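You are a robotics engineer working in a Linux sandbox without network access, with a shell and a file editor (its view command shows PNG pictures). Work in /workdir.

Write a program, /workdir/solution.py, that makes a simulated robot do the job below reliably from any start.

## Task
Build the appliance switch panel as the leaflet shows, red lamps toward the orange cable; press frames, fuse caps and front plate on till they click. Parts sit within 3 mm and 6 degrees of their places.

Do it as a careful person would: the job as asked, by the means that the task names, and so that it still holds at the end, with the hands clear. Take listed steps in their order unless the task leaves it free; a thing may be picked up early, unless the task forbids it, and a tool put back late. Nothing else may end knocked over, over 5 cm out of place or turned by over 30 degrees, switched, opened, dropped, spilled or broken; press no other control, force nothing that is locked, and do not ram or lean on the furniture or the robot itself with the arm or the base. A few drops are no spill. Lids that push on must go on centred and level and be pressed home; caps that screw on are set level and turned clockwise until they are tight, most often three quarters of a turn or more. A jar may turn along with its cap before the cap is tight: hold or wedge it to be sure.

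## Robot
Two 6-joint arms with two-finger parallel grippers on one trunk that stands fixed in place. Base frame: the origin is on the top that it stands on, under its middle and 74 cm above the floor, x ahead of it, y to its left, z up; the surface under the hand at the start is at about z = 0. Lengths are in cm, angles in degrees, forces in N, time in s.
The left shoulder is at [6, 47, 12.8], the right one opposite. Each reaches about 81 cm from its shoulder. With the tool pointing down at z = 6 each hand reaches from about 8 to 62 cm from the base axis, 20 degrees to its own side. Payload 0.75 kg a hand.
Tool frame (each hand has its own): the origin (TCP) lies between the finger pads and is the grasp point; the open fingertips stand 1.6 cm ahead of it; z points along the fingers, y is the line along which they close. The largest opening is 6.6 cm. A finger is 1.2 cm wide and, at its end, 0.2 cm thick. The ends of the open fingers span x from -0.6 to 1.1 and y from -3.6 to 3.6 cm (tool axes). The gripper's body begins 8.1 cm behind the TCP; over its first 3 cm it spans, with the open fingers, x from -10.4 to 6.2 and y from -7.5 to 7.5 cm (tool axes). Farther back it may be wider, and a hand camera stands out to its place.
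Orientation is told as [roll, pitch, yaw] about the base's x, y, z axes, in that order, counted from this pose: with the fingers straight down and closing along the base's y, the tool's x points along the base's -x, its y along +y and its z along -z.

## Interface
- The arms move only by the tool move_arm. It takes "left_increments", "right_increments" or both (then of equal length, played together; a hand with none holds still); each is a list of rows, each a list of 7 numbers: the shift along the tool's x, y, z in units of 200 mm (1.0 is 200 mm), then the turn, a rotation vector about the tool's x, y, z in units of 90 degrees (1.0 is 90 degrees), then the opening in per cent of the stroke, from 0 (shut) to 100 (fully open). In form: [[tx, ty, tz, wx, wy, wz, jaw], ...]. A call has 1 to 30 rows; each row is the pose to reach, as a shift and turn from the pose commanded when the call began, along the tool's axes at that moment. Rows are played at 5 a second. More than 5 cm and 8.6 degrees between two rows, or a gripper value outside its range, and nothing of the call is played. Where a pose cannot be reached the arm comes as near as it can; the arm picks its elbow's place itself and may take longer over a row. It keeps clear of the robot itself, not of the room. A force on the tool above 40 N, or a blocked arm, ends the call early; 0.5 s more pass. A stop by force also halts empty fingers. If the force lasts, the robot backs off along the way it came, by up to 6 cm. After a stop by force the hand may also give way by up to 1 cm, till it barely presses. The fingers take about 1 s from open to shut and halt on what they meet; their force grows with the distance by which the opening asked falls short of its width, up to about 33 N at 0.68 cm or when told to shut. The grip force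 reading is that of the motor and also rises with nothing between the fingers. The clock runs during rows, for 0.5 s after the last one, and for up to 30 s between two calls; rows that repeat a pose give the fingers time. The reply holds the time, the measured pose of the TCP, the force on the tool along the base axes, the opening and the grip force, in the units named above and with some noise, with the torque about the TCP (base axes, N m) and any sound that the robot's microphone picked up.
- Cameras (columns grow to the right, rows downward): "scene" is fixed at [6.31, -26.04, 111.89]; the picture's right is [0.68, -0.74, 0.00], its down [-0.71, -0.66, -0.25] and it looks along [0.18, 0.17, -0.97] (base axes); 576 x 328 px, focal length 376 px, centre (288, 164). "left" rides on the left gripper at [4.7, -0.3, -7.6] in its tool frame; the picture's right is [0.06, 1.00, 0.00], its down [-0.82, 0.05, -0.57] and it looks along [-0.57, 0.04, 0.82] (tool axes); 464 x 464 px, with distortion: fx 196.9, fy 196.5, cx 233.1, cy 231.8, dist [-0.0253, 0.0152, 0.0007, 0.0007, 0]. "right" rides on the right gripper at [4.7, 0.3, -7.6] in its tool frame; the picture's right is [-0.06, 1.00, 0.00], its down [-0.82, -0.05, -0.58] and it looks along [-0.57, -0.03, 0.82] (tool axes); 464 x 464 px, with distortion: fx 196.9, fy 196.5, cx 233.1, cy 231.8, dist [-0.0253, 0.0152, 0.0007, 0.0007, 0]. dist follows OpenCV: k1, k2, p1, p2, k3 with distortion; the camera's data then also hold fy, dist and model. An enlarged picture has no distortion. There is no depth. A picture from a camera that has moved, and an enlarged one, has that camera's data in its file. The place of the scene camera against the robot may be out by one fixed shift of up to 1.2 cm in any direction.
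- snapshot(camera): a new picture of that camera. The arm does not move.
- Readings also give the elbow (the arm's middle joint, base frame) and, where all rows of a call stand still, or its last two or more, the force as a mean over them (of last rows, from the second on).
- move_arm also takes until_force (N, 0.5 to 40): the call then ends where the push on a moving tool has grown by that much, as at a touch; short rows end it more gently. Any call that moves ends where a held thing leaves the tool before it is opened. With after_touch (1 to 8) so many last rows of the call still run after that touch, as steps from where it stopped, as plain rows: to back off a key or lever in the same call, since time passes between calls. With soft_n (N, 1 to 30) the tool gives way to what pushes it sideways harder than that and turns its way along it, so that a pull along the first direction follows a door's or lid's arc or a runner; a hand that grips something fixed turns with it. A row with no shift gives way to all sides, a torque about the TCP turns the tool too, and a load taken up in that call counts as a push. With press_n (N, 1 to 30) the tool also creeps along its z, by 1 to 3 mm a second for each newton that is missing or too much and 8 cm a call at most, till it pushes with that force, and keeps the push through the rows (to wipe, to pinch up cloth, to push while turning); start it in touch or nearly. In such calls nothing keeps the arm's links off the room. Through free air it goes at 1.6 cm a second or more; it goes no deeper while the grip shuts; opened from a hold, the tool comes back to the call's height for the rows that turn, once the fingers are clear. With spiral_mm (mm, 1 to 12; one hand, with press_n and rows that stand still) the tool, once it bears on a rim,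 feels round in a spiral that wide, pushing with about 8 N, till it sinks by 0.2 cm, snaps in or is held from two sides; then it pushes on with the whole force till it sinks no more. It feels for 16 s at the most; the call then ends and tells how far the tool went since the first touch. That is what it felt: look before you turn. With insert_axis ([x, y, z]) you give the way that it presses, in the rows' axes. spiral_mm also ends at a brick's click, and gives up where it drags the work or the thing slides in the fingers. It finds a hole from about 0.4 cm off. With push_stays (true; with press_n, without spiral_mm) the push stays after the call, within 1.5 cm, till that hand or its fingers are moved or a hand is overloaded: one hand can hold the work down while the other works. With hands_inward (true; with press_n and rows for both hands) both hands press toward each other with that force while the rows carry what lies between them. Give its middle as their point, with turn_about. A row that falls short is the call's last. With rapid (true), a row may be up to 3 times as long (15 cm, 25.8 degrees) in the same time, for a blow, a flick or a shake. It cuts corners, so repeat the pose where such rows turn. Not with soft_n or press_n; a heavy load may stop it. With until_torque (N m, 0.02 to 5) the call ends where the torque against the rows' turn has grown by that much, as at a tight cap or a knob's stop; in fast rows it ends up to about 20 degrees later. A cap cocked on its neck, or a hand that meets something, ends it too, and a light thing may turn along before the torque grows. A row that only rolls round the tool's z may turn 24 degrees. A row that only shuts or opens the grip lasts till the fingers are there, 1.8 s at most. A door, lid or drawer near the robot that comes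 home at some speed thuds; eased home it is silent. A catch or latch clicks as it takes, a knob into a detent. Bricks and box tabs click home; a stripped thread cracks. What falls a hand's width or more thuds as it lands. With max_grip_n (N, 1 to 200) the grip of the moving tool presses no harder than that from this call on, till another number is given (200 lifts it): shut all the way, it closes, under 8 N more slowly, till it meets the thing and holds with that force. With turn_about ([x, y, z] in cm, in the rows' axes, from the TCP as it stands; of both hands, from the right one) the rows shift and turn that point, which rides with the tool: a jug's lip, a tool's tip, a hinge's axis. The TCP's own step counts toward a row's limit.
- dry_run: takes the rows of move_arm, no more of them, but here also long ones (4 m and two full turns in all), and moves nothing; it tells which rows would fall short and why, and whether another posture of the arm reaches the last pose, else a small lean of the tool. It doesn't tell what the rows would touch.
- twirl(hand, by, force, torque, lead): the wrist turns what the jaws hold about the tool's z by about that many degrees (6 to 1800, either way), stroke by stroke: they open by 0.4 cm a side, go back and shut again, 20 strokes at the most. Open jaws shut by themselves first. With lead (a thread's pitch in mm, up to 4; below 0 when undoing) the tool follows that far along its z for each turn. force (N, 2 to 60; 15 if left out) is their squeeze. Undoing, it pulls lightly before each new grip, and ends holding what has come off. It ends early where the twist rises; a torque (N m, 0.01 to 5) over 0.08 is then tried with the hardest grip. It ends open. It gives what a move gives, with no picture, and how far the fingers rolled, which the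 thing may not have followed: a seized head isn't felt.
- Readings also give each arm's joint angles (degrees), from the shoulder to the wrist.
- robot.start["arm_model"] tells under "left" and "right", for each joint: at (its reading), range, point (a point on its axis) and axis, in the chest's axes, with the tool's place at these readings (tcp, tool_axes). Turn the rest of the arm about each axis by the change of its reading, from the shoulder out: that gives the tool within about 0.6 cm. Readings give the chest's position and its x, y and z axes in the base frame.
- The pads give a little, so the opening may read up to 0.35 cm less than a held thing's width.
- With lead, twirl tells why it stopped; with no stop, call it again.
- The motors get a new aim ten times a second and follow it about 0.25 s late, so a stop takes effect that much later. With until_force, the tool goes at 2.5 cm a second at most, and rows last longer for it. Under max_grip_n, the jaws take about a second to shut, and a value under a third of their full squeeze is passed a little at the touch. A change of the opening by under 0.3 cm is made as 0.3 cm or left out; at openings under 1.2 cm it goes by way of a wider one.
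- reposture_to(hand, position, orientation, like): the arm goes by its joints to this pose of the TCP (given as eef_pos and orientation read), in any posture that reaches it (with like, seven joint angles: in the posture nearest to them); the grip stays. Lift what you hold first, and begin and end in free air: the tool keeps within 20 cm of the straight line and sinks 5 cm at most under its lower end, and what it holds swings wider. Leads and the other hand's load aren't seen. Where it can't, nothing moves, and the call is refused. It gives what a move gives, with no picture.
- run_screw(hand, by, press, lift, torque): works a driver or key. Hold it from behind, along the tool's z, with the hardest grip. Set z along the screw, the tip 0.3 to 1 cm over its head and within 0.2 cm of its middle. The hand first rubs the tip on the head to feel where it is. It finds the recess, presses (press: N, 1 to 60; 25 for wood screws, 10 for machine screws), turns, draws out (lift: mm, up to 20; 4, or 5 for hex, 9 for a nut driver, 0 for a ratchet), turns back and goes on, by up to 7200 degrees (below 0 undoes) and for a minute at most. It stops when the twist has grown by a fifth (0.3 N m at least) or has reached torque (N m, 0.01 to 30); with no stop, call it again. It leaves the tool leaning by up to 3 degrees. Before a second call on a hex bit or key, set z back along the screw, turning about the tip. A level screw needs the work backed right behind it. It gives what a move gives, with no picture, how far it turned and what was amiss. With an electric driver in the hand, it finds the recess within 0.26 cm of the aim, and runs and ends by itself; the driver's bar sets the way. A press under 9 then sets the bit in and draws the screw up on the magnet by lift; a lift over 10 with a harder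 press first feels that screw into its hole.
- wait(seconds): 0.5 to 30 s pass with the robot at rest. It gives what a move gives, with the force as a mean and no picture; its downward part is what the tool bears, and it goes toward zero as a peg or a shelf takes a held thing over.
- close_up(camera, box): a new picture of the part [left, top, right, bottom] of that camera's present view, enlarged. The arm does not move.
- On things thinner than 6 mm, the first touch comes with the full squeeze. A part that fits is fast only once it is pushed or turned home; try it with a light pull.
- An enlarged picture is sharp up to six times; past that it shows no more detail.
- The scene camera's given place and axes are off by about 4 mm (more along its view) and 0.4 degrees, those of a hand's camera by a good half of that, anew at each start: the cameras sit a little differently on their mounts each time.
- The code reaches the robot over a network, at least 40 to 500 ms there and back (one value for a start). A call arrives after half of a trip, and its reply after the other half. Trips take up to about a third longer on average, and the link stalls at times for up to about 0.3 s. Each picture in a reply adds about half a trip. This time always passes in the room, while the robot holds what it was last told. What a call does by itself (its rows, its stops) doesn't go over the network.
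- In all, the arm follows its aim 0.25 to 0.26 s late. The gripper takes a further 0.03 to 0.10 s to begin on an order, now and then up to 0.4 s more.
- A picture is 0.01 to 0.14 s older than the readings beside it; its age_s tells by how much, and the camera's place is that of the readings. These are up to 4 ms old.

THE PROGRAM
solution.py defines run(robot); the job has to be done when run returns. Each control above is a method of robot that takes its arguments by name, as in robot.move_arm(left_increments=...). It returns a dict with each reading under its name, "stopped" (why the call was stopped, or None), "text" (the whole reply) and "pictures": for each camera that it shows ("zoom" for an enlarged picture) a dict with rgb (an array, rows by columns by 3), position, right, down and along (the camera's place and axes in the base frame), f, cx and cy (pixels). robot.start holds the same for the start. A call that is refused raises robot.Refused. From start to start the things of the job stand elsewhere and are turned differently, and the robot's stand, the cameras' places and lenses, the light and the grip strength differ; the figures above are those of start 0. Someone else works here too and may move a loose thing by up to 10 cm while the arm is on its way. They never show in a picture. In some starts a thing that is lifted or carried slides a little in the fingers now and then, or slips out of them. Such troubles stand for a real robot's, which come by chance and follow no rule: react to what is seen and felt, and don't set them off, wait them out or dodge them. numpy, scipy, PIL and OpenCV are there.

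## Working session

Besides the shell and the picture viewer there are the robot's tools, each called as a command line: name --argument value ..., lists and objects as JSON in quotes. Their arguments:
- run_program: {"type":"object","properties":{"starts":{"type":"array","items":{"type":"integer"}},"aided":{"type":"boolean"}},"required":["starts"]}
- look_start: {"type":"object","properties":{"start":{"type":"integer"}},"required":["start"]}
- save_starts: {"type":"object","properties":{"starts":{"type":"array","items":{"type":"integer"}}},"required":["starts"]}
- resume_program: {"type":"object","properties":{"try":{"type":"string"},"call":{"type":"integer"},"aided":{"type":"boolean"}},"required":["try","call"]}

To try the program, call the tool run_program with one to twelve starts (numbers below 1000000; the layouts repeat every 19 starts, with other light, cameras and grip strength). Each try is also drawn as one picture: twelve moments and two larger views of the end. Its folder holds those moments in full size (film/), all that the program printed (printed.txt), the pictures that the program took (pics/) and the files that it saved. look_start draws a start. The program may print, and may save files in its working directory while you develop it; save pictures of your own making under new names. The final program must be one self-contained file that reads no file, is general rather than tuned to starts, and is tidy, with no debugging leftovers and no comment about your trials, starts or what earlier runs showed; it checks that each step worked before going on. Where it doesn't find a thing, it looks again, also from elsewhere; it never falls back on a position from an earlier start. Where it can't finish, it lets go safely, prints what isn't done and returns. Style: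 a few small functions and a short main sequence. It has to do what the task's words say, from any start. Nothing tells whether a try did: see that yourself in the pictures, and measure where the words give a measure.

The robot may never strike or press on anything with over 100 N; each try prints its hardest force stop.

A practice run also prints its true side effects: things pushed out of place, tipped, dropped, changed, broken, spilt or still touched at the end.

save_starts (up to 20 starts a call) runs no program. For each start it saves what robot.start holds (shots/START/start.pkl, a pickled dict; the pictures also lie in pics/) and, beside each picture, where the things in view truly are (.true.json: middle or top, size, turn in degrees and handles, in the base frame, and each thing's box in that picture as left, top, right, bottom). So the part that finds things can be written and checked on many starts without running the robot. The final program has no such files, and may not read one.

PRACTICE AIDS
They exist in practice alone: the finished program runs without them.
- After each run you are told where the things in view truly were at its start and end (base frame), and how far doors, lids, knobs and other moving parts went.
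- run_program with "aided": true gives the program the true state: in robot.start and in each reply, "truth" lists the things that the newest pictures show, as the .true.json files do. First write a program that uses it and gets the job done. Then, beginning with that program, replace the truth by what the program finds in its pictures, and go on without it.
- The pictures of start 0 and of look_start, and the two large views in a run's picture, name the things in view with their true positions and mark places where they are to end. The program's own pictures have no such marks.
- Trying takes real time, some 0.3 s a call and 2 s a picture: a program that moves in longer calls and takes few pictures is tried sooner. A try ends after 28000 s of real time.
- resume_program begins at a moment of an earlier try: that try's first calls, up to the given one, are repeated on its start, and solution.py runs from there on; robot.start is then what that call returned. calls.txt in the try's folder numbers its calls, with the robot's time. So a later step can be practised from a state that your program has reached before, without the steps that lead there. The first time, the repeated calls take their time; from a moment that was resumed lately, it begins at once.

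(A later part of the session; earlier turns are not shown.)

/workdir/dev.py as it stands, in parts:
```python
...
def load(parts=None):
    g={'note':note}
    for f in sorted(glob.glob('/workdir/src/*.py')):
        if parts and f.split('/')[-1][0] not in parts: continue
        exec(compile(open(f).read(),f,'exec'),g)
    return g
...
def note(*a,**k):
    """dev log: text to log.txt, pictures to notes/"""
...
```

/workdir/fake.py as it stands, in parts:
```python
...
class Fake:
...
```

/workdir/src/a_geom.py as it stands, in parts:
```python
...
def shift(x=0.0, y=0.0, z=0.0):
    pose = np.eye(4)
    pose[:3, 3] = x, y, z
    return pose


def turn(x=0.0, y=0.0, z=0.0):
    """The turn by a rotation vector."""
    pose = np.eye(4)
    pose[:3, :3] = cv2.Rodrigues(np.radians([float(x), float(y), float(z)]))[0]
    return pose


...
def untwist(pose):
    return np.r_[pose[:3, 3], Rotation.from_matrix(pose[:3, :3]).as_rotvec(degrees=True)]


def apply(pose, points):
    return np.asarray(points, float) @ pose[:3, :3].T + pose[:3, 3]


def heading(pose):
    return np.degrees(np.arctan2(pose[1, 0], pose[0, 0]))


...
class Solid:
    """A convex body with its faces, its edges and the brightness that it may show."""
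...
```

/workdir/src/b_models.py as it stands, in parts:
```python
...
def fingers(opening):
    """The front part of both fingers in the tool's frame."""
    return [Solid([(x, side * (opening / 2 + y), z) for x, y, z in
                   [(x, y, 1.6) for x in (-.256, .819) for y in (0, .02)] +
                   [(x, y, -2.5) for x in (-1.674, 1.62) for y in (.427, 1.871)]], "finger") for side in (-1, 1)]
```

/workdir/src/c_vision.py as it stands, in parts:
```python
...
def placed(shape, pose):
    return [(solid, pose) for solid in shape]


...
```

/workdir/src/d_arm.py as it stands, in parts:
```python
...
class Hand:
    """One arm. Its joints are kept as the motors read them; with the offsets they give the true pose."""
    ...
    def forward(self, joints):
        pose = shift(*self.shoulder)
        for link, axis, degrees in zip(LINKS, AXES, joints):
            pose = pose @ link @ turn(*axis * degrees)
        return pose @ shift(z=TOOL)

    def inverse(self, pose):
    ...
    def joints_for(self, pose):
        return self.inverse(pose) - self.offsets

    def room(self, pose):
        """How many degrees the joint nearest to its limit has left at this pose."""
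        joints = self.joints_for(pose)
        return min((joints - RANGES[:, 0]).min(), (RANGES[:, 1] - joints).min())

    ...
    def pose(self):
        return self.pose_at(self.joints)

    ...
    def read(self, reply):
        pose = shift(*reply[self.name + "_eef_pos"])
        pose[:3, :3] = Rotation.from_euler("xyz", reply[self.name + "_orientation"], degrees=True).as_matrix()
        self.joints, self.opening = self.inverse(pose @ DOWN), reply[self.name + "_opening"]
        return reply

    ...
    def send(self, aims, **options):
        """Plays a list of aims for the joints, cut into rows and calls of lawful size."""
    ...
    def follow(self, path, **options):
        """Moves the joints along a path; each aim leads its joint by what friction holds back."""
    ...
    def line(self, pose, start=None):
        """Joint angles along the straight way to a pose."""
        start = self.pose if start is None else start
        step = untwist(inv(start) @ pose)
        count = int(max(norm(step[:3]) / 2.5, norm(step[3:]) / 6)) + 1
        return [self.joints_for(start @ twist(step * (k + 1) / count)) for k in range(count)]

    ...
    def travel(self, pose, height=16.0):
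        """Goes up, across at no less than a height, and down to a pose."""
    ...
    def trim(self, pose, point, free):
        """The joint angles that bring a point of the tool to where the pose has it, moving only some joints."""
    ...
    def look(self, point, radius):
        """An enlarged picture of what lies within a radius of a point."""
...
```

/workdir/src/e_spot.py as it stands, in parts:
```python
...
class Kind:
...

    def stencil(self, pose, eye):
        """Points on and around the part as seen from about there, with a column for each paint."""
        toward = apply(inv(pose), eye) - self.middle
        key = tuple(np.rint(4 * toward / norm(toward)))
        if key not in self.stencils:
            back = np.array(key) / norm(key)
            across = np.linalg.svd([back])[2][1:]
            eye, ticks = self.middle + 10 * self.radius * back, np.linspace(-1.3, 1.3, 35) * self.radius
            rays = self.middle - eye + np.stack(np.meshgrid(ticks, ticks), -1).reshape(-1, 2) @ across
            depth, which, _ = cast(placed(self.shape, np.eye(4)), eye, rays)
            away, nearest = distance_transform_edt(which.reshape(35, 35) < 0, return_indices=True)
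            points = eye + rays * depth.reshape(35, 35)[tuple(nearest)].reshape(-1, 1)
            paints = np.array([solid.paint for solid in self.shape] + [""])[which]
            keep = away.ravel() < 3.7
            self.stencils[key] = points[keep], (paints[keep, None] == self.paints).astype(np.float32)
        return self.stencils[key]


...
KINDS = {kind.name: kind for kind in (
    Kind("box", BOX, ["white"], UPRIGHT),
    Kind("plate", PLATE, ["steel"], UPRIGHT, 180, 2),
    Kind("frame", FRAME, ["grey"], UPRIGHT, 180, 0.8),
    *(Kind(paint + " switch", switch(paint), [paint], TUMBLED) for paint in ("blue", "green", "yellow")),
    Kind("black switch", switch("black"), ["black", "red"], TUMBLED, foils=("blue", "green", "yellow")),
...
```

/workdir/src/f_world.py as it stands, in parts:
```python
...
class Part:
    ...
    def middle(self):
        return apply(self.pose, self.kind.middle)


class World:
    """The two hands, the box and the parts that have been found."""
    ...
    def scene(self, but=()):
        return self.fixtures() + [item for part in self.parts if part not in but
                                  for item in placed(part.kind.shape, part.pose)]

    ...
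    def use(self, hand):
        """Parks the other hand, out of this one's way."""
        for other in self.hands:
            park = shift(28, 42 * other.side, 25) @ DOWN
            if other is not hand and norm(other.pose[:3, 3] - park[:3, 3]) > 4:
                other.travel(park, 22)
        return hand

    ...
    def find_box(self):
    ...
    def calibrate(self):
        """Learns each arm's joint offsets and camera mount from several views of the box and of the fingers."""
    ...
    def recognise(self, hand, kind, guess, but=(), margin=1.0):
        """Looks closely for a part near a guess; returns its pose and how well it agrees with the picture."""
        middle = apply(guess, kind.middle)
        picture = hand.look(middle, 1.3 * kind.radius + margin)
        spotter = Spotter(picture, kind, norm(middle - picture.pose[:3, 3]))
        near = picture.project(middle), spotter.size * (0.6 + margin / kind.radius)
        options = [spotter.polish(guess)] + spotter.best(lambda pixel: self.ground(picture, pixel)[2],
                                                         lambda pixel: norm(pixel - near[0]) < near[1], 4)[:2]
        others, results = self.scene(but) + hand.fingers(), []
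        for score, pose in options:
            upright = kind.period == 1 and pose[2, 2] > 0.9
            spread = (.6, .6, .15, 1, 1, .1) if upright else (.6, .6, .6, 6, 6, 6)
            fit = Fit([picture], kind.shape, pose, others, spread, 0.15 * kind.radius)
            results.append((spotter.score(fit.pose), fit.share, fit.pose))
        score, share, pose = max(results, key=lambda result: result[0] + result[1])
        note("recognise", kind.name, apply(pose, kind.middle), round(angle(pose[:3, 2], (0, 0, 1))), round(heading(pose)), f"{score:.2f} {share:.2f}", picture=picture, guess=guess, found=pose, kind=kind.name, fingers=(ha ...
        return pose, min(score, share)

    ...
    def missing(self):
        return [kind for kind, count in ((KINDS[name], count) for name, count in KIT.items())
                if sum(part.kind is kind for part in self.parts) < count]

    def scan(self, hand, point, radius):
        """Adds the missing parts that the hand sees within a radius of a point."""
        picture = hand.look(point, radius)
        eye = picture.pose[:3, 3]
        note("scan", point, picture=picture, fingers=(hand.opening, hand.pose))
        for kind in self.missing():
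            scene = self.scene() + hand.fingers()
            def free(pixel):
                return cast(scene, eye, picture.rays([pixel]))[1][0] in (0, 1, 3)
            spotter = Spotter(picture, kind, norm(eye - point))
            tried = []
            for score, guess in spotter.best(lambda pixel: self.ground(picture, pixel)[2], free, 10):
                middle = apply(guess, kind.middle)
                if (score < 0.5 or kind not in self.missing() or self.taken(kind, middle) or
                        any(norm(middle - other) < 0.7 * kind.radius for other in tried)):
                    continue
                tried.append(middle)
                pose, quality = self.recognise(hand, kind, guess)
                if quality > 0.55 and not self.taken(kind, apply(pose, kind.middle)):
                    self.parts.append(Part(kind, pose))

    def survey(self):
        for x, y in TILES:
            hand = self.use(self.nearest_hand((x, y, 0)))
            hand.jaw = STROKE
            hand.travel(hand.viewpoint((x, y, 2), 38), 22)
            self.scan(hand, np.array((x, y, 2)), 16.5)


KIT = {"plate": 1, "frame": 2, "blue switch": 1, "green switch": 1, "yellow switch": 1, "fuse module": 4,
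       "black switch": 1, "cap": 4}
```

```bash
cd /workdir; python3 - <<'E'
s=open('src/f_world.py').read()
s=s.replace('''"black switch": 1, "cap": 4}''','''"black switch": 1, "cap": 4, "racked fuse": 4}''')
s=s.replace("if quality > 0.55 and","if quality > 0.58 and").replace("return pose, min(score, share)","return kind.nearest(pose, guess), min(score, share + 0.12)")
s=s.replace('''                if (score < 0.5 or kind not''','''                if (score < 0.52 or not (8 < middle[0] < 54 and abs(middle[1]) < 58) or kind not''')
open('src/f_world.py','w').write(s)
s=open('src/e_spot.py').read()
s=s.replace('''    def stencil(self, pose, eye):''','''    def alike(self, pose, step=None):
        """The poses in which the part looks the same."""
        return [pose @ turn(z=yaw) for yaw in range(0, 360, max(self.period, step or 1))]

    def nearest(self, pose, to):
        """Of the poses that look the same, the one nearest to another."""
        return pose @ turn(z=self.period * round(heading(inv(pose) @ to) / self.period))

    def stencil(self, pose, eye):''')
open('src/e_spot.py','w').write(s)
s=open('dev.py').read()
s+='''
class Spy:
    """dev: counts calls and keeps the last reply"""
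    def __init__(s,robot,n=0): s.robot=robot; s.n=n; s.start=robot.start; s.Refused=robot.Refused; s.last=None
    def __getattr__(s,name):
        f=getattr(s.robot,name)
        def call(**k):
            r=f(**k); s.n+=1
            if name!='close_up':
                s.last=r
                if r.get('stopped') or 'ound' in r['text'] or 'press_n' in k: note(f'  [{s.n}]',name,{a:b for a,b in k.items() if 'incr' not in a},'|',r.get('stopped'),'|',' / '.join(l for l in r['text'].split('\\n') if not l.startswith(('left_','right_','chest','time'))))
            return r
        return call
def save(w,name):
    spy=w.hands[0].robot
    H=[{k:v for k,v in h.__dict__.items() if k!='robot'} for h in w.hands]
    P=[{**p.__dict__,'kind':p.kind.name} for p in w.parts]
    pickle.dump((spy.n,w.box.pose,H,P),open(name+'.pkl','wb')); note('saved',name,'at call',spy.n)
def restore(g,robot,path):
    n,box,H,P=pickle.load(open(path,'rb')); spy=Spy(robot,n)
    w=object.__new__(g['World']); w.box=g['Part'](g['KINDS']['box'],box); w.hands=[]; w.parts=[]
    for d in H: h=object.__new__(g['Hand']); h.__dict__.update(d); h.robot=spy; w.hands.append(h)
    for d in P: p=g['Part'](None,None); p.__dict__.update(d); p.kind=g['KINDS'][d['kind']]; w.parts.append(p)
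    return w
'''
open('dev.py','w').write(s)
E
cat > src/g_grips.py <<'E'
# ---------------------------------------------------------------- where the gripper fits

TIP = np.array([0.27, 0, 1.6])
FINGER_DOTS = np.array([(x, y, 1.6 - back) for back in (0, .3, .6, 1, 1.4, 1.9, 2.5, 3.2, 4.1, 5.5, 7.5)
                        for x in np.linspace(-.3 - .33 * back, .85 + .2 * back, 4) for y in (.02 * back, .2 + .42 * back)])
BODY_DOTS = np.array([(x, y, -8.1) for x in np.linspace(-10.4, 6.2, 10) for y in np.linspace(-7.5, 7.5, 9)] +
                     [(x, y, z) for x in (-10.4, 0, 6.2) for y in (-7.5, 0, 7.5) for z in (-11, -16)] +
                     [(x, y, -7) for x in (3.5, 6.2) for y in (-1.5, 1.5)])


class Grip:
    """A way to hold a part: the tool's pose in the part's frame, and the width between the fingers."""

    def __init__(self, point, yaw, tilt, width, cost=0.0):
        lift = 0.55 * abs(np.sin(np.radians(tilt)))
        self.pose = shift(*point) @ shift(z=lift) @ turn(z=yaw) @ turn(y=tilt) @ DOWN @ shift(*-TIP)
        self.tilt, self.width, self.cost = tilt, width, cost + (tilt / 20) ** 2


def grips(spots, yaws, width, most_tilt, cost=0.0):
    return [Grip(spot, yaw, tilt, width, cost) for spot in spots for yaw in yaws
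            for tilt in range(-most_tilt, most_tilt + 1, 6)]


ALONG, ACROSS, ROUND = (-90, 90), (0, 180), range(0, 360, 15)
MODULE_GRIPS = grips([(0, 0, 2.62)], ALONG, 3.17, 54) + grips([(0, 0, 2.62)], ACROSS, 2.0, 54, 1)
GRIPS = {"frame": grips([(0, 0, -.2)], ALONG, 5.7, 36) +
         grips([(x, y, -.2) for x in (-2.455, 2.455) for y in (-1.27, 1.27)], ALONG, .79, 30, 1.5),
         "plate": grips([(0, y, .65) for y in (-1.27, 1.27)], ALONG, 2.6, 36),
         "cap": grips([(0, 0, .6)], ROUND, 1.56, 36),
         "racked fuse": grips([(0, 0, 1.65)], ROUND, .63, 36),
         **{name: MODULE_GRIPS for name in KINDS if name.endswith(("switch", "module"))}}


class Room:
    """Measures how clear of a scene the gripper is."""

    def __init__(self, scene):
        planes = [solid.planes @ inv(pose) for solid, pose in scene]
        self.starts = np.cumsum([0] + [len(p) for p in planes[:-1]])
        self.planes = np.concatenate(planes).astype(np.float32)

    def depth(self, points):
        """About how far each point is outside the scene."""
        heights = self.planes[:, :3] @ np.float32(points).T + self.planes[:, 3:]
        return np.maximum.reduceat(heights, self.starts).min(0)

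    def gap(self, pose, opening):
        """What is left of the gripper's clearance after a margin that grows toward the wrist."""
        side = FINGER_DOTS + (0, opening / 2, 0)
        dots = np.r_[side, side * (1, -1, 1), BODY_DOTS]
        return (self.depth(apply(pose, dots)) - 0.07 * (1.6 - dots[:, 2])).min()
E
cat > exp.py <<'E'
from dev import *
g=load(); globals().update(g); cv2.setNumThreads(1)
SEATS={'frame':[shift(3,0,0),shift(-3,0,0)]}
def plan(w,part,seat,over=0.0,hands=None):
    here,there=Room(w.scene([part])),Room(w.scene([part])); opts=[]
    for hand in hands or w.hands:
        for grip in GRIPS[part.kind.name]:
            a=part.pose@grip.pose; ra=min(hand.room(a),hand.room(a@shift(z=-6)),hand.room(shift(z=4)@a))
            if ra<3: continue
            for s in part.kind.alike(seat,15):
                b=shift(z=over)@s@grip.pose; rb=min(hand.room(b),hand.room(shift(z=4)@b))
                if rb>3: opts.append((grip.cost+8/ra+12/rb,len(opts),hand,grip,s,a,b))
    for c,_,hand,grip,s,a,b in sorted(opts):
        ga,gb=here.gap(a,min(grip.width+1.2,6.6)),there.gap(b,grip.width+.5)
        if ga>.1 and gb>.05:
            note('plan',part.kind.name,hand.name,'tilt',grip.tilt,'w',grip.width,'cost',c,'gaps',ga,gb,hand.joints_for(a),hand.joints_for(b)); return hand,grip,s
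def err(hand,pose,point): return apply(hand.pose,point)-apply(pose,point)
def settle(hand,pose,point=TIP,tol=.08,ztol=.15,tries=4):
    hand.follow(hand.line(pose))
    for k in range(tries):
        e=err(hand,pose,point)
        if norm(e[:2])<tol and abs(e[2])<ztol: break
        hand.follow([hand.trim(pose,point,[1,3,4,5] if norm(e)<.35 else [0,1,2,3,4,5])])
    return err(hand,pose,point)
def jaws(hand,width,**k):
    hand.jaw=width; return hand.send([hand.aim]*5,**k)
def force(hand): return np.array(hand.robot.last[hand.name+'_contact_force'])
def pick(w,hand,part,grip):
    w.use(hand); hand.jaw=min(grip.width+1.6,STROKE)
    hand.travel(part.pose@grip.pose@shift(z=-6))
    part.pose,q=w.recognise(hand,part.kind,part.pose,[part],.5)
    e=settle(hand,part.pose@grip.pose@shift(z=-1.6),tol=.15,ztol=.3)
    part.pose,q=w.recognise(hand,part.kind,part.pose,[part],.2)
    e=settle(hand,part.pose@grip.pose,tol=.12); note('at grip',e,force(hand))
    r=jaws(hand,0); note('shut',hand.opening,r[hand.name+'_grasp_force'],err(hand,part.pose@grip.pose,TIP),force(hand))
    held=inv(hand.pose)@part.pose; 
    hand.follow(hand.line(shift(z=3)@hand.pose)); note('lifted',hand.opening,force(hand))
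    return held
def see_held(w,hand,part,held,radius=None):
    guess=hand.pose@held; k=KINDS['fuse'] if 'fuse' in part.kind.name and 'module' not in part.kind.name else part.kind
    pic=hand.look(apply(guess,k.middle),radius or k.radius*1.1+.3)
    f=Fit([pic],k.shape,guess,hand.fingers(),(.3,.3,.3,4,4,4 if k.period>1 else .1),.4)
    note('held',f.share,f.count,untwist(inv(guess)@f.pose),'doubt',f.doubt,picture=pic,found=f.pose,kind=k.name,fingers=(hand.opening,hand.pose))
    return inv(hand.pose)@f.pose
def see_panel(w,hand,point,radius,extra=()):
    pic=hand.look(point,radius); seated=[p for p in w.parts if p.seated]
    shape=BOX+[Solid(apply(inv(w.box.pose)@p.pose,s.points),s.paint) for p in seated for s in p.kind.shape]
    f=Fit([pic],shape,w.box.pose,hand.fingers()+list(extra),(.2,.2,.2,.5,.5,.5),.3)
    note('panel',f.share,f.count,untwist(inv(w.box.pose)@f.pose),'doubt',f.doubt,picture=pic,items=[('box',f.pose)]+[(p.kind.name,f.pose@inv(w.box.pose)@p.pose) for p in seated],fingers=(hand.opening,hand.pose))
    return f.pose@inv(w.box.pose)
def push(hand,n,rows=8,**k):
    axis=hand.forward(hand.aim)[:3,:3].T@[0,0,-1]; z=hand.pose[:3,3]
    r=hand.send([hand.aim]*rows,press_n=n,insert_axis=np.round(axis,4).tolist(),**k); note('pushed',n,hand.pose[:3,3]-z,force(hand)); return r
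E
cat > solution.py <<'E'
import sys; sys.path.insert(0,'/workdir')
import os; os.environ['OMP_NUM_THREADS']='1'; os.environ['OPENBLAS_NUM_THREADS']='1'
from exp import *
import traceback
def run(robot):
    t=time.process_time()
    try:
        w=World(Spy(robot)); w.find_box(); w.calibrate(); w.survey(); save(w,'survey')
        print('missing',[k.name for k in w.missing()],'cpu',round(time.process_time()-t))
        for part,x in zip([p for p in w.parts if p.kind.name=='frame'],(3,-3)):
            hand,grip,seat=plan(w,part,w.box.pose@shift(x))
            held=pick(w,hand,part,grip); held=see_held(w,hand,part,held)
            hand.travel(shift(z=2)@seat@inv(held))
            held=see_held(w,hand,part,held); fix=see_panel(w,hand,seat[:3,3],8,placed(part.kind.shape,hand.pose@held))
            goal=fix@seat@inv(held); pt=held[:3,3]
            note('above',settle(hand,shift(z=1.2)@goal,pt),untwist(inv(shift(z=1.2)@goal)@hand.pose))
            for z in (.7,.3,0,-.3):
                hand.follow(hand.line(shift(z=z)@goal)); note('down',z,err(hand,goal,pt),force(hand))
            for n in (10,20,30): push(hand,n); note(err(hand,goal,pt))
            held=see_held(w,hand,part,held)
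            jaws(hand,min(grip.width+1,6.6)); hand.follow(hand.line(shift(z=5)@hand.pose))
            part.pose,q=w.recognise(hand,part.kind,seat,[part]); fix=see_panel(w,hand,seat[:3,3],8,placed(part.kind.shape,part.pose))
            note('seated',untwist(inv(fix@seat)@part.pose)); part.pose=seat; part.seated=True
        save(w,'frames')
    except Exception:
        note(traceback.format_exc()); print('crash',traceback.format_exc()[-300:])
E
```

```text
(no output)
```

run_program --starts '[1]'

```text
start 1: the program ran to its end; ended at 207 s after 137 calls; force stops 0; side effects: none; picture: runs/019_start1/film.png
truly, at the start (base frame, cm): fridge switch module middle [14.1, -5.8, 1.9], turned 131.0 degrees; fuse module middle [34.3, -14.0, 3.3], turned -86.0 degrees; cartridge fuse middle [23.0, -15.1, 2.5], turned -90.0 degrees; hood switch module middle [24.8, 28.1, 3.1], turned -105.0 degrees; fuse module middle [33.6, -25.5, 3.3], turned -49.0 degrees; washer switch module middle [22.9, 17.2, 3.1], turned -27.0 degrees; fuse module middle [44.0, -22.5, 3.3], turned 93.0 degrees; fuse module middle [33.5, -36.6, 3.3], turned -65.0 degrees; grid frame middle [45.5, 22.0, 2.3], turned -90.0 degrees; grid frame middle [36.7, 22.0, 2.3], turned -90.0 degrees; fuse cap middle [27.7, -14.0, 2.1], turned -90.0 degrees; fuse cap middle [27.7, -19.2, 2.1], turned -90.0 degrees; fuse cap middle [27.7, -24.4, 2.1], turned -90.0 degrees; fuse cap middle [27.7, -29.6, 2.1], turned -90.0 degrees; front plate middle [45.5, -32.5, 3.9], turned -90.0 degrees; switch box middle [34.5, 1.0, 4.3], turned -90.0 degrees
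truly, at the end (base frame, cm): fridge switch module middle [14.1, -5.8, 1.9], turned 131.0 degrees; fuse module middle [34.3, -14.0, 3.3], turned -86.0 degrees; cartridge fuse middle [23.0, -15.1, 2.5], turned -90.0 degrees; hood switch module middle [24.8, 28.1, 3.1], turned -105.0 degrees; fuse module middle [33.6, -25.5, 3.3], turned -49.0 degrees; cartridge fuse middle [23.0, -22.3, 2.5], turned -90.0 degrees; washer switch module middle [22.9, 17.2, 3.1], turned -27.0 degrees; fuse module middle [44.0, -22.5, 3.3], turned 93.0 degrees; cartridge fuse middle [23.0, -18.7, 2.5], turned -90.0 degrees; hob switch module middle [29.4, 41.9, 3.1], turned 30.0 degrees; fuse module middle [33.5, -36.6, 3.3], turned -65.0 degrees; cartridge fuse middle [23.0, -25.9, 2.5], turned -90.0 degrees; grid frame middle [36.7, 0.4, 6.9], turned -91.0 degrees; grid frame middle [30.0, 1.2, 7.6], turned 89.0 degrees; fuse cap middle [27.7, -14.0, 2.1], turned -90.0 degrees; fuse cap middle [27.7, -19.2, 2.1], turned -90.0 degrees
missing [] cpu 17
```

```bash
cd /workdir; sed -n '/saved survey/,$p' runs/019_start1/log.txt | cut -c1-330; tail -3 runs/019_start1/calls.txt | cut -c1-200; grep -c recognise runs/019_start1/log.txt
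```

```text
saved survey at call 76
plan frame left tilt 6 w 5.7 cost 0.95 gaps 0.79 0.33 [ -29.81   26.37   90.85   -5.87   59.44 -116.06] [ -55.06   38.81   60.22   -3.1    76.28 -143.79]
recognise frame [45.45 21.82  2.56] 1 0 0.88 0.78 #39
recognise frame [45.44 21.86  2.56] 0 0 0.89 0.76 #40
at grip [-0.01 -0.12  0.05] [ 5.7 -4.3 -0.8]
shut 5.62 32.8 [ 0.06 -0.    0.09] [ 3.2  0.  -0.2]
lifted 5.62 [ 0.6  1.2 -1.8]
held 0.83 722 [-0.02  0.08  0.05  0.26 -0.14 -0.02] doubt [0.   0.   0.01 0.1  0.34 0.05] #41
held 0.77 715 [-0.02  0.01 -0.01  0.02  0.09  0.02] doubt [0.   0.   0.01 0.11 0.35 0.05] #42
panel 0.66 372 [-0.02  0.04 -0.    0.1  -0.2   0.04] doubt [0.01 0.01 0.01 0.14 0.1  0.06] #43
above [ 0.03  0.05 -0.01] [-0.05 -0.03  0.    0.11  0.17 -0.31]
down 0.7 [-0.08  0.06  0.37] [-3.3  5.2 -1.8]
down 0.3 [-0.05  0.02  0.28] [ 2.9 -2.7 -1.2]
down 0 [ 0.   -0.02  0.11] [-2.2  4.6  1. ]
down -0.3 [ 0.   -0.02  0.09] [-1.9  3.1  6.8]
  [97] move_arm {'press_n': 10, 'insert_axis': [-0.0904, 0.0088, 0.9959]} | None | left joints allow a turn about the tool's z of: [320.0, -30.0]
pushed 10 [ 0.03 -0.02 -0.02] [-4.1  5.7 10.6]
[ 0.04 -0.04  0.07]
  [98] move_arm {'press_n': 20, 'insert_axis': [-0.1084, 0.0216, 0.9939]} | None | left joints allow a turn about the tool's z of: [310.0, -30.0] / heard: snap
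pushed 20 [ 0.06 -0.1  -0.11] [-2.8  4.  20.3]
[ 0.11 -0.16 -0.03]
  [99] move_arm {'press_n': 30, 'insert_axis': [-0.1222, 0.0302, 0.992]} | None | left joints allow a turn about the tool's z of: [310.0, -30.0]
pushed 30 [ 0.2  -0.32 -0.15] [-2.7  5.9 31.3]
[ 0.33 -0.52 -0.17]
held 0.75 741 [-0.01  0.08  0.15  2.25  1.46 -0.35] doubt [0.   0.   0.01 0.11 0.34 0.05] #44
recognise frame [36.63  0.46  7.02] 0 0 0.76 0.52 #45
panel 0.64 464 [ 0.27 -0.4  -0.02  0.06 -0.09 -0.26] doubt [0.01 0.01 0.01 0.11 0.09 0.05] #46
seated [ 0.01 -0.    0.01 -0.19  0.03  0.09]
plan frame left tilt 0 w 0.79 cost 2.09 gaps 0.87 0.36 [ -38.15   21.07   99.32   -0.01   59.67 -127.24] [-64.02  32.09  71.86   0.41  76.28  26.58]
recognise frame [36.59 21.85  2.5 ] 0 0 0.75 0.87 #47
recognise frame [36.61 21.89  2.5 ] 0 0 0.72 0.82 #48
at grip [-0.04 -0.03  0.12] [ 2.9 -2.4 -1.3]
shut 0.68 32.8 [ 0.07 -0.02  0.17] [ 4.  -3.  -0.4]
lifted 0.68 [-0.2  1.6 -2.6]
held 0.64 503 [-0.01  0.03  0.    0.15  0.42 -0.25] doubt [0.01 0.   0.01 0.16 0.34 0.06] #49
held 0.56 500 [ 0.02  0.04  0.02 -0.21 -0.55  0.1 ] doubt [0.01 0.01 0.01 0.19 0.42 0.07] #50
panel 0.11 662 [-0.   -0.2  -0.04  0.05  0.37 -0.18] doubt [0.01 0.03 0.05 0.38 0.31 0.16] #51
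above [0.04 0.05 0.07] [ 0.05  0.03 -0.06 -0.22 -0.18 -0.02]
down 0.7 [-0.03 -0.04  0.7 ] [-0.4 -2.   8.2]
down 0.3 [-0.   -0.07  0.6 ] [-1.9  3.8  9. ]
down 0 [-0.02 -0.06  0.33] [-0.7  2.1  8.7]
down -0.3 [ 0.03 -0.05 -0.09] [-1.7  2.2 14.2]
  [130] move_arm {'press_n': 10, 'insert_axis': [-0.0238, 0.0155, 0.9996]} | None | left joints allow a turn about the tool's z of: [140.0, -200.0]
pushed 10 [-0.   -0.01  0.  ] [-0.2 -0.4 15.6]
[ 0.03 -0.06 -0.1 ]
  [131] move_arm {'press_n': 20, 'insert_axis': [-0.0057, 0.0061, 1.0]} | None | left joints allow a turn about the tool's z of: [140.0, -200.0]
pushed 20 [ 0.01 -0.   -0.01] [-2.7  5.2 22.1]
[ 0.05 -0.08 -0.09]
  [132] move_arm {'press_n': 30, 'insert_axis': [0.003, 0.0008, 1.0]} | None | left joints allow a turn about the tool's z of: [140.0, -200.0]
pushed 30 [ 0.16 -0.36 -0.58] [-4.9  9.4 30.9]
[ 0.23 -0.46 -0.63]
held 0.35 577 [ 0.13  0.03  0.21  0.4  -1.2   0.19] doubt [0.01 0.01 0.03 0.37 0.51 0.06] #52
recognise frame [32.79 -5.55  5.34] 1 88 0.28 0.26 #53
panel 0.25 908 [ 0.32 -0.25  0.04 -0.27 -0.08 -0.46] doubt [0.01 0.01 0.01 0.11 0.12 0.07] #54
seated [-2.16  6.17 -1.74 -1.27 -0.13 88.78]
saved frames at call 137
135 206.5 s move_arm
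136 206.6 s close_up
137 207.2 s close_up
37
```

```bash
cd /workdir; cat > solution.py <<'E'
import sys; sys.path.insert(0,'/workdir')
import os; os.environ['OMP_NUM_THREADS']='1'; os.environ['OPENBLAS_NUM_THREADS']='1'
from exp import *
import traceback
def run(robot):
    try:
        w=restore(g,robot,'/workdir/runs/019_start1/survey.pkl'); h=w.use(w.hands[0]); D=[]; rng=np.random.default_rng(0)
        for (x,y),yaw,tilt in(((38,38),90,0),((12,8),-90,25),((44,36),0,-20),((30,15),0,0)):
            z=1.2 if x>20 else 0
            P=shift(x,y,z+.3)@turn(z=yaw)@turn(y=tilt)@DOWN@shift(*-TIP)
            if h.room(P)<3: note('skip'); continue
            h.jaw=0; h.travel(shift(z=2)@P); h.follow(h.line(shift(z=-.6)@P)); a0=h.aim.copy()
            for k in range(9):
                d=np.r_[rng.uniform(-.5,.5,2),-rng.uniform(.5,2.2)]
                a=h.inverse(shift(*d)@h.forward(a0))+rng.uniform(-1,1,6)*[0,0,0,1.5,1.5,1.5]
                r=h.send([a]*4); D.append((h.aim.copy(),h.joints.copy(),r['left_mean force'],r['left_wrist_torque'],r['stopped']))
            h.send([a0]); h.follow(h.line(shift(z=4)@P))
        note(r['text']); note(list(r.keys()))
        pickle.dump((h.shoulder,D),open('k.pkl','wb'))
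    except Exception:
        note(traceback.format_exc()); print('crash',traceback.format_exc()[-300:])
E
sed -n 74,79p runs/019_start1/calls.txt
```

```text
74 112.3 s close_up
75 115.0 s move_arm
76 115.2 s close_up
77 119.2 s move_arm
78 123.7 s move_arm
79 123.9 s close_up
```

resume_program --try "019_start1" --call 76

```text
start 1: the program ran to its end; ended at 128 s after 5 calls; force stops 1, the hardest at 40 N; side effects: grid board is still touched; picture: runs/020_start1/film.png
truly, at the start (base frame, cm): fridge switch module middle [14.1, -5.8, 1.9], turned 131.0 degrees; fuse module middle [34.3, -14.0, 3.3], turned -86.0 degrees; cartridge fuse middle [23.0, -15.1, 2.5], turned -90.0 degrees; hood switch module middle [24.8, 28.1, 3.1], turned -105.0 degrees; fuse module middle [33.6, -25.5, 3.3], turned -49.0 degrees; washer switch module middle [22.9, 17.2, 3.1], turned -27.0 degrees; fuse module middle [44.0, -22.5, 3.3], turned 93.0 degrees; fuse module middle [33.5, -36.6, 3.3], turned -65.0 degrees; grid frame middle [45.5, 22.0, 2.3], turned -90.0 degrees; grid frame middle [36.7, 22.0, 2.3], turned -90.0 degrees; fuse cap middle [27.7, -14.0, 2.1], turned -90.0 degrees; fuse cap middle [27.7, -19.2, 2.1], turned -90.0 degrees; fuse cap middle [27.7, -24.4, 2.1], turned -90.0 degrees; fuse cap middle [27.7, -29.6, 2.1], turned -90.0 degrees; front plate middle [45.5, -32.5, 3.9], turned -90.0 degrees; switch box middle [34.5, 1.0, 4.3], turned -90.0 degrees
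truly, at the end (base frame, cm): fridge switch module middle [14.1, -5.8, 1.9], turned 131.0 degrees; fuse module middle [34.3, -14.0, 3.3], turned -86.0 degrees; cartridge fuse middle [23.0, -15.1, 2.5], turned -90.0 degrees; hood switch module middle [24.8, 28.1, 3.1], turned -105.0 degrees; fuse module middle [33.6, -25.5, 3.3], turned -49.0 degrees; cartridge fuse middle [23.0, -22.3, 2.5], turned -90.0 degrees; washer switch module middle [22.9, 17.2, 3.1], turned -27.0 degrees; fuse module middle [44.0, -22.5, 3.3], turned 93.0 degrees; cartridge fuse middle [23.0, -18.7, 2.5], turned -90.0 degrees; hob switch module middle [29.4, 41.9, 3.1], turned 30.0 degrees; fuse module middle [33.5, -36.6, 3.3], turned -65.0 degrees; cartridge fuse middle [23.0, -25.9, 2.5], turned -90.0 degrees; grid frame middle [45.5, 22.0, 2.3], turned -90.0 degrees; grid frame middle [36.7, 22.0, 2.3], turned -90.0 degrees; fuse cap middle [27.7, -14.0, 2.1], turned -90.0 degrees; fuse cap middle [27.7, -19.2, 2.1], turned -90.0 degrees
crash raceback (most recent call last):
  File "solution.py", line 16, in run
    r=h.send([a]*4); D.append((h.aim.copy(),h.joints.copy(),r['left_mean force'],r['left_wrist_torque'],r['stopped']))
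                                                            ~^^^^^^^^^^^^^^^^^^^
KeyError: 'left_mean force'
```

```bash
cd /workdir; sed -i "s/r\['left_mean force'\]/r.get('left_mean force',r['left_contact_force'])/; s/\[0,0,0,1.5,1.5,1.5\]/[0,0,0,.4,.4,.6]/; s/-rng.uniform(.5,2.2)/-rng.uniform(0,1.1)/; s/rng.uniform(-.5,.5,2)/rng.uniform(-.3,.3,2)/; s/range(9)/range(12)/" solution.py; cat runs/020_start1/log.txt | cut -c1-400 | head -5
```

```text
  [81] move_arm {} | stopped in row 2 (left hand): the force on the tool passed its limit at 40 N (the readings are from after the stop); the commanded pose is now the measured one | left joints allow a turn about the tool's z of: [280.0, -70.0] / stops so far: 1, the hardest at 40 N / stopped in row 2 (left hand): the force on the tool passed its limit at 40 N (the readings are from after the sto
Traceback (most recent call last):
  File "solution.py", line 16, in run
    r=h.send([a]*4); D.append((h.aim.copy(),h.joints.copy(),r['left_mean force'],r['left_wrist_torque'],r['stopped']))
                                                            ~^^^^^^^^^^^^^^^^^^^
```

resume_program --try "019_start1" --call 76

```text
start 1: the program ran to its end; ended at 226 s after 67 calls; force stops 5, the hardest at 48 N; side effects: none; picture: runs/021_start1/film.png
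truly, at the start (base frame, cm): fridge switch module middle [14.1, -5.8, 1.9], turned 131.0 degrees; fuse module middle [34.3, -14.0, 3.3], turned -86.0 degrees; cartridge fuse middle [23.0, -15.1, 2.5], turned -90.0 degrees; hood switch module middle [24.8, 28.1, 3.1], turned -105.0 degrees; fuse module middle [33.6, -25.5, 3.3], turned -49.0 degrees; washer switch module middle [22.9, 17.2, 3.1], turned -27.0 degrees; fuse module middle [44.0, -22.5, 3.3], turned 93.0 degrees; fuse module middle [33.5, -36.6, 3.3], turned -65.0 degrees; grid frame middle [45.5, 22.0, 2.3], turned -90.0 degrees; grid frame middle [36.7, 22.0, 2.3], turned -90.0 degrees; fuse cap middle [27.7, -14.0, 2.1], turned -90.0 degrees; fuse cap middle [27.7, -19.2, 2.1], turned -90.0 degrees; fuse cap middle [27.7, -24.4, 2.1], turned -90.0 degrees; fuse cap middle [27.7, -29.6, 2.1], turned -90.0 degrees; front plate middle [45.5, -32.5, 3.9], turned -90.0 degrees; switch box middle [34.5, 1.0, 4.3], turned -90.0 degrees
truly, at the end (base frame, cm): fridge switch module middle [14.1, -5.8, 1.9], turned 131.0 degrees; fuse module middle [34.3, -14.0, 3.3], turned -86.0 degrees; cartridge fuse middle [23.0, -15.1, 2.5], turned -90.0 degrees; hood switch module middle [24.9, 28.1, 3.1], turned -105.0 degrees; fuse module middle [33.6, -25.5, 3.3], turned -49.0 degrees; cartridge fuse middle [23.0, -22.3, 2.5], turned -90.0 degrees; washer switch module middle [23.0, 17.2, 3.1], turned -27.0 degrees; fuse module middle [44.0, -22.5, 3.3], turned 93.0 degrees; cartridge fuse middle [23.0, -18.7, 2.5], turned -90.0 degrees; hob switch module middle [29.5, 41.9, 3.1], turned 30.0 degrees; fuse module middle [33.5, -36.6, 3.3], turned -65.0 degrees; cartridge fuse middle [23.0, -25.9, 2.5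], turned -90.0 degrees; grid frame middle [45.6, 22.0, 2.3], turned -90.0 degrees; grid frame middle [36.8, 22.0, 2.3], turned -90.0 degrees; fuse cap middle [27.7, -14.0, 2.1], turned -90.0 degrees; fuse cap middle [27.7, -19.2, 2.1], turned -90.0 degrees
```

```bash
cd /workdir; cat > /tmp/k.py <<'E'
import sys; sys.path.insert(0,'/workdir')
from dev import *
from fake import Fake
g=load(); globals().update(g)
sh,D=pickle.load(open('runs/021_start1/k.pkl','rb')); h=Hand(Fake(1),'left'); h.shoulder=sh
X=[];Y=[]
for aim,q,F,T,st in D:
    if st: continue
    P=h.forward(q); J=[]
    for k in range(6):
        Q=h.forward(q+np.eye(6)[k]*.01); J.append(np.r_[(Q[:3,3]-P[:3,3])/100,np.radians(untwist(Q@inv(P))[3:])]/np.radians(.01))
    X.append(aim-q); Y.append(-np.array(J)@np.r_[F,T])
X=np.array(X);Y=np.array(Y)
for k in range(6):
    A=np.c_[X[:,k],np.ones(len(X))]; c=np.linalg.lstsq(A,Y[:,k],rcond=None)[0]; print(k,'Nm/deg',c,'res',(A@c-Y[:,k]).std().round(3),'range',X[:,k].min().round(2),X[:,k].max().round(2),'tau',Y[:,k].std().round(2))
print(np.array([d[2] for d in D])[:24].T)
E
python3 /tmp/k.py; tail -32 runs/021_start1/log.txt | cut -c1-200 | grep -v stopped | tail -24
```

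```text
0 Nm/deg [ 0.74 -0.03] res 0.2 range -0.35 0.89 tau 0.28
1 Nm/deg [1.7  4.52] res 1.681 range 1.12 3.27 tau 1.93
2 Nm/deg [3.02 2.59] res 0.908 range -0.78 0.93 tau 1.53
3 Nm/deg [0.27 0.02] res 0.201 range -0.97 1.24 tau 0.25
4 Nm/deg [1.87 0.4 ] res 0.968 range -2.2 0.55 tau 1.55
5 Nm/deg [ 0.05 -0.  ] res 0.04 range -1.06 0.91 tau 0.05
[[ -8.54 -10.05  -7.23 -16.13  -9.65 -14.07  -9.53 -12.2   -7.16 -10.59  -2.29  -4.81  -0.6    0.79  -2.54  -0.29   0.7   -2.29  -1.58  -2.61  -1.65  -2.5   -1.69  -0.96]
 [  2.13   1.76   1.49   2.62   1.28   3.3    2.51   3.09  -1.54   0.95  -2.06  -0.67   3.19  -2.53   7.83  -0.04  -3.53  13.34   0.43   5.21   7.    10.73   0.59   7.73]
 [ 26.05  24.12  26.35  38.01  35.76  30.93  36.04  37.2   33.71  36.96  13.56  21.53  24.9   18.68  19.01  25.38  18.45  27.58  28.77  18.11  18.5   26.35  21.95  28.77]]
time: 223.8
left_eef_pos: [30.27, 15.36, 2.67]
left_orientation: [0.1, -0.4, -1.3]
left_contact_force: [-3.5, 3.8, 23.8]
left_mean force: [-3.35, 4.1, 24.37]
left_wrist_torque: [0.11, 0.34, -0.04]
left_opening: 0.07
left_grasp_force: 3.1
left_joint angles: [52.7, 18.1, 0.0, 106.0, -0.4, 55.8, 51.5]
left_elbow: [15.09, 35.11, 39.48]
right_eef_pos: [27.58, -41.62, 24.99]
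right_orientation: [2.9, -0.6, 0.3]
right_contact_force: [0.7, 0.3, -0.5]
right_mean force: [0.07, -0.03, -0.01]
right_wrist_torque: [-0.03, 0.03, -0.05]
right_opening: 6.6
right_grasp_force: 0.1
right_joint angles: [11.6, -26.5, 0.0, 111.5, 2.8, 93.9, 11.4]
right_elbow: [-1.9, -48.59, 42.29]
left joints allow a turn about the tool's z of: [220.0, -120.0]
chest position: [0.02, 0.02, 12.81]
chest axes: [[1.0, 0.0, 0.0002], [0.0, 1.0, 0.0001], [-0.0002, -0.0001, 1.0]]
stops so far: 5, the hardest at 48 N
```

```bash
cd /workdir; cat >> /tmp/k.py <<'E'
ok=[i for i,d in enumerate(D) if not d[4]]; print([i for i,d in enumerate(D) if d[4]])
grp=np.cumsum([bool(d[4]) for d in D])[ok]*10+np.array(ok)//12
for k in range(6):
    out=[]
    for u in np.unique(grp):
        m=grp==u
        if m.sum()<4: continue
        A=np.c_[X[m,k],np.ones(m.sum())]; c=np.linalg.lstsq(A,Y[m,k],rcond=None)[0]; out.append(f'{u}: k={c[0]:.2f} x0={-c[1]/c[0]:.2f} r={(A@c-Y[m,k]).std():.2f}')
    print(k,' | '.join(out))
E
python3 /tmp/k.py | tail -7
```

```text
[3, 4, 9, 24, 37]
0 20: k=1.18 x0=-0.05 r=0.13 | 31: k=1.14 x0=0.35 r=0.15 | 42: k=1.22 x0=0.01 r=0.08 | 53: k=0.81 x0=0.23 r=0.11
1 20: k=-1.41 x0=9.59 r=0.63 | 31: k=2.79 x0=-1.37 r=1.14 | 42: k=3.24 x0=0.12 r=1.09 | 53: k=4.10 x0=0.50 r=1.44
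2 20: k=4.89 x0=-0.30 r=0.06 | 31: k=3.20 x0=-0.55 r=0.62 | 42: k=4.47 x0=-0.58 r=0.41 | 53: k=4.38 x0=-0.87 r=0.57
3 20: k=0.93 x0=0.53 r=0.15 | 31: k=0.73 x0=-0.44 r=0.10 | 42: k=0.11 x0=1.65 r=0.13 | 53: k=0.43 x0=-0.41 r=0.10
4 20: k=-0.32 x0=-8.77 r=0.50 | 31: k=1.34 x0=0.78 r=0.84 | 42: k=1.60 x0=-0.64 r=0.54 | 53: k=1.83 x0=-0.50 r=0.60
5 20: k=0.10 x0=-0.62 r=0.02 | 31: k=0.07 x0=0.38 r=0.02 | 42: k=0.03 x0=-0.14 r=0.03 | 53: k=0.09 x0=0.32 r=0.02
```

```bash
cd /workdir; cat >> /tmp/k.py <<'E'
print()
for u in (31,53):
    m=np.flatnonzero(grp==u)
    for i in m: d=D[ok[i]]; print(X[i],Y[i],np.array(d[2]).round(0),h.forward(d[1])[:3,3],h.forward(d[0])[:3,3]-h.forward(d[1])[:3,3])
    print()
E
python3 /tmp/k.py | tail -25
```

```text
[ 0.24  1.83  0.59 -0.6  -1.63  0.62] [-0.03  9.46  3.25 -0.2  -2.84  0.05] [-1.  3. 25.] [12.27  7.34  1.28] [-0.07  0.23 -1.71]
[ 0.28  1.12  0.59 -0.75 -1.12  0.06] [-0.12  7.57  3.96 -0.35 -1.32 -0.06] [ 1. -3. 19.] [12.26  7.34  1.28] [-0.09  0.22 -1.14]
[ 0.81  1.76 -0.55 -0.35 -0.61  0.6 ] [ 0.52  6.77  0.84  0.14 -3.    0.  ] [-3.  8. 19.] [12.26  7.33  1.28] [ 0.46 -0.05 -1.17]
[ 0.51  1.81  0.67 -0.62 -1.43  0.1 ] [ 0.11  9.86  4.21 -0.24 -2.46 -0.02] [-0. -0. 25.] [12.27  7.34  1.28] [ 0.09  0.36 -1.69]
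[ 0.45  1.12  0.56 -0.97 -0.94  0.09] [-0.03  7.63  4.29 -0.37 -1.08 -0.01] [ 1. -4. 18.] [12.27  7.34  1.28] [-0.06  0.28 -1.11]
[ 0.56  2.22 -0.06 -0.86 -1.81  0.48] [ 0.07  9.43  0.44 -0.14 -4.87  0.01] [-2. 13. 28.] [12.27  7.33  1.27] [ 0.1  -0.09 -1.82]
[ 0.52  1.88  0.93 -0.24 -1.95  0.4 ] [ 0.54 11.14  4.62  0.03 -2.86  0.02] [-2.  0. 29.] [12.27  7.34  1.28] [ 0.23  0.38 -1.89]
[ 0.82  1.6  -0.16 -0.07 -0.76  0.68] [ 0.64  6.71  1.51  0.33 -2.47  0.03] [-3.  5. 18.] [12.27  7.33  1.28] [ 0.54  0.1  -1.18]
[ 0.72  1.52 -0.15 -0.57 -0.8   0.38] [ 0.23  6.66  1.03 -0.02 -2.82 -0.01] [-2.  7. 18.] [12.27  7.32  1.28] [ 0.31  0.05 -1.15]
[ 0.52  1.96 -0.08 -0.51 -2.03  0.42] [ 0.28  9.14  0.96  0.07 -4.41 -0.01] [-2. 11. 26.] [12.27  7.33  1.27] [ 0.21 -0.22 -1.67]
[ 0.82  1.6   0.23 -0.34 -1.21  0.91] [ 0.6   8.4   3.35  0.06 -2.32  0.02] [-2.  1. 22.] [12.27  7.33  1.28] [ 0.44  0.17 -1.38]
[ 0.29  2.06  0.39 -0.72 -2.18  0.03] [-0.11 10.31  2.27 -0.3  -4.18 -0.01] [-1.  8. 29.] [12.27  7.33  1.27] [-0.05 -0.01 -1.9 ]

[ 0.64  2.69 -0.13 -0.25 -1.46  0.72] [ 0.16  9.26  4.    0.1  -1.46  0.02] [-4.  4. 26.] [30.26 15.42  2.67] [ 0.34  0.17 -1.83]
[ 0.38  2.7   0.1  -0.16 -1.89 -0.19] [ 0.07 10.87  4.19  0.17 -2.07 -0.06] [-5.  6. 31.] [30.25 15.41  2.67] [ 0.21  0.07 -1.92]
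[ 0.7   2.79 -0.6  -0.07 -1.36  0.43] [ 0.25  7.68  1.65  0.19 -2.18 -0.  ] [-7.  8. 22.] [30.26 15.38  2.68] [ 0.57  0.02 -1.69]
[ 0.19  2.32 -0.07 -0.04 -1.59 -0.88] [-0.03  7.84  2.33  0.05 -1.81 -0.08] [-5.  7. 22.] [30.26 15.37  2.67] [ 0.19 -0.05 -1.59]
[ 0.43  2.01 -0.45  0.11 -0.59 -0.52] [ 0.15  4.51  2.32  0.04 -0.2  -0.06] [-1.  1. 11.] [30.26 15.38  2.68] [ 0.33  0.11 -1.21]
[ 0.61  2.63  0.17  0.12 -1.55 -0.58] [ 0.55  9.97  4.99  0.22 -1.12 -0.08] [-3.  2. 27.] [30.26 15.39  2.67] [ 0.31  0.34 -1.9 ]
[ 0.36  2.79 -0.78 -0.4  -1.75 -0.63] [ 0.07  7.87  0.15 -0.08 -3.18 -0.13] [-9. 12. 24.] [30.27 15.38  2.67] [ 0.46 -0.38 -1.63]
[ 0.64  3.25 -0.51  0.03 -1.79 -0.01] [ 0.36  9.67  0.97  0.23 -3.4  -0.01] [-11.  13.  29.] [30.27 15.38  2.67] [ 0.55  0.03 -2.07]
[ 0.89  2.93 -0.08  0.01 -2.2   0.41] [ 0.61 11.99  3.73  0.38 -2.87  0.04] [-8.  8. 34.] [30.27 15.37  2.67] [ 0.64  0.19 -2.02]
[ 0.26  2.46  0.07 -0.04 -1.53 -0.34] [ 0.11  8.89  3.82  0.15 -1.33 -0.04] [-3.  4. 24.] [30.27 15.36  2.67] [ 0.14  0.09 -1.75]
```

```bash
cd /workdir; cat >> /tmp/k.py <<'E'
print('----')
for u in (20,31,42,53):
    m=np.flatnonzero(grp==u)
    if len(m)<7: continue
    for idx in([1,2,4],[0,3,5]):
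        A=np.c_[X[m][:,idx],np.ones(len(m))]; c=np.linalg.lstsq(A,Y[m][:,idx],rcond=None)[0]; print(u,idx,c.T.round(2).tolist(),(A@c-Y[m][:,idx]).std(0))
E
python3 /tmp/k.py | sed -n '/----/,$p'
```

```text
----
31 [1, 2, 4] [[2.48, 2.14, -0.75, 2.8], [-0.14, 3.69, 0.97, 3.23], [-1.39, 1.46, 1.26, 0.86]] [0.21 0.37 0.16]
31 [0, 3, 5] [[0.61, 0.6, 0.09, 0.19], [0.37, 0.46, 0.12, -0.08], [-0.06, 0.01, 0.09, 0.0]] [0.07 0.07 0.02]
42 [1, 2, 4] [[3.81, 3.19, -0.26, -2.87], [0.79, 4.48, 1.28, 1.28], [-0.56, 1.47, 0.87, 1.61]] [0.58 0.16 0.14]
42 [0, 3, 5] [[1.32, 0.03, -0.11, -0.06], [0.28, 0.21, 0.13, -0.2], [-0.05, 0.05, 0.06, 0.02]] [0.07 0.08 0.03]
53 [1, 2, 4] [[2.82, 3.17, -2.13, -1.27], [1.16, 5.01, 1.24, 2.81], [-0.51, 1.66, 1.84, 2.65]] [0.34 0.5  0.14]
53 [0, 3, 5] [[1.16, 0.22, -0.21, -0.38], [0.21, 0.41, 0.07, 0.08], [-0.05, 0.14, 0.11, 0.01]] [0.06 0.07 0.01]
```

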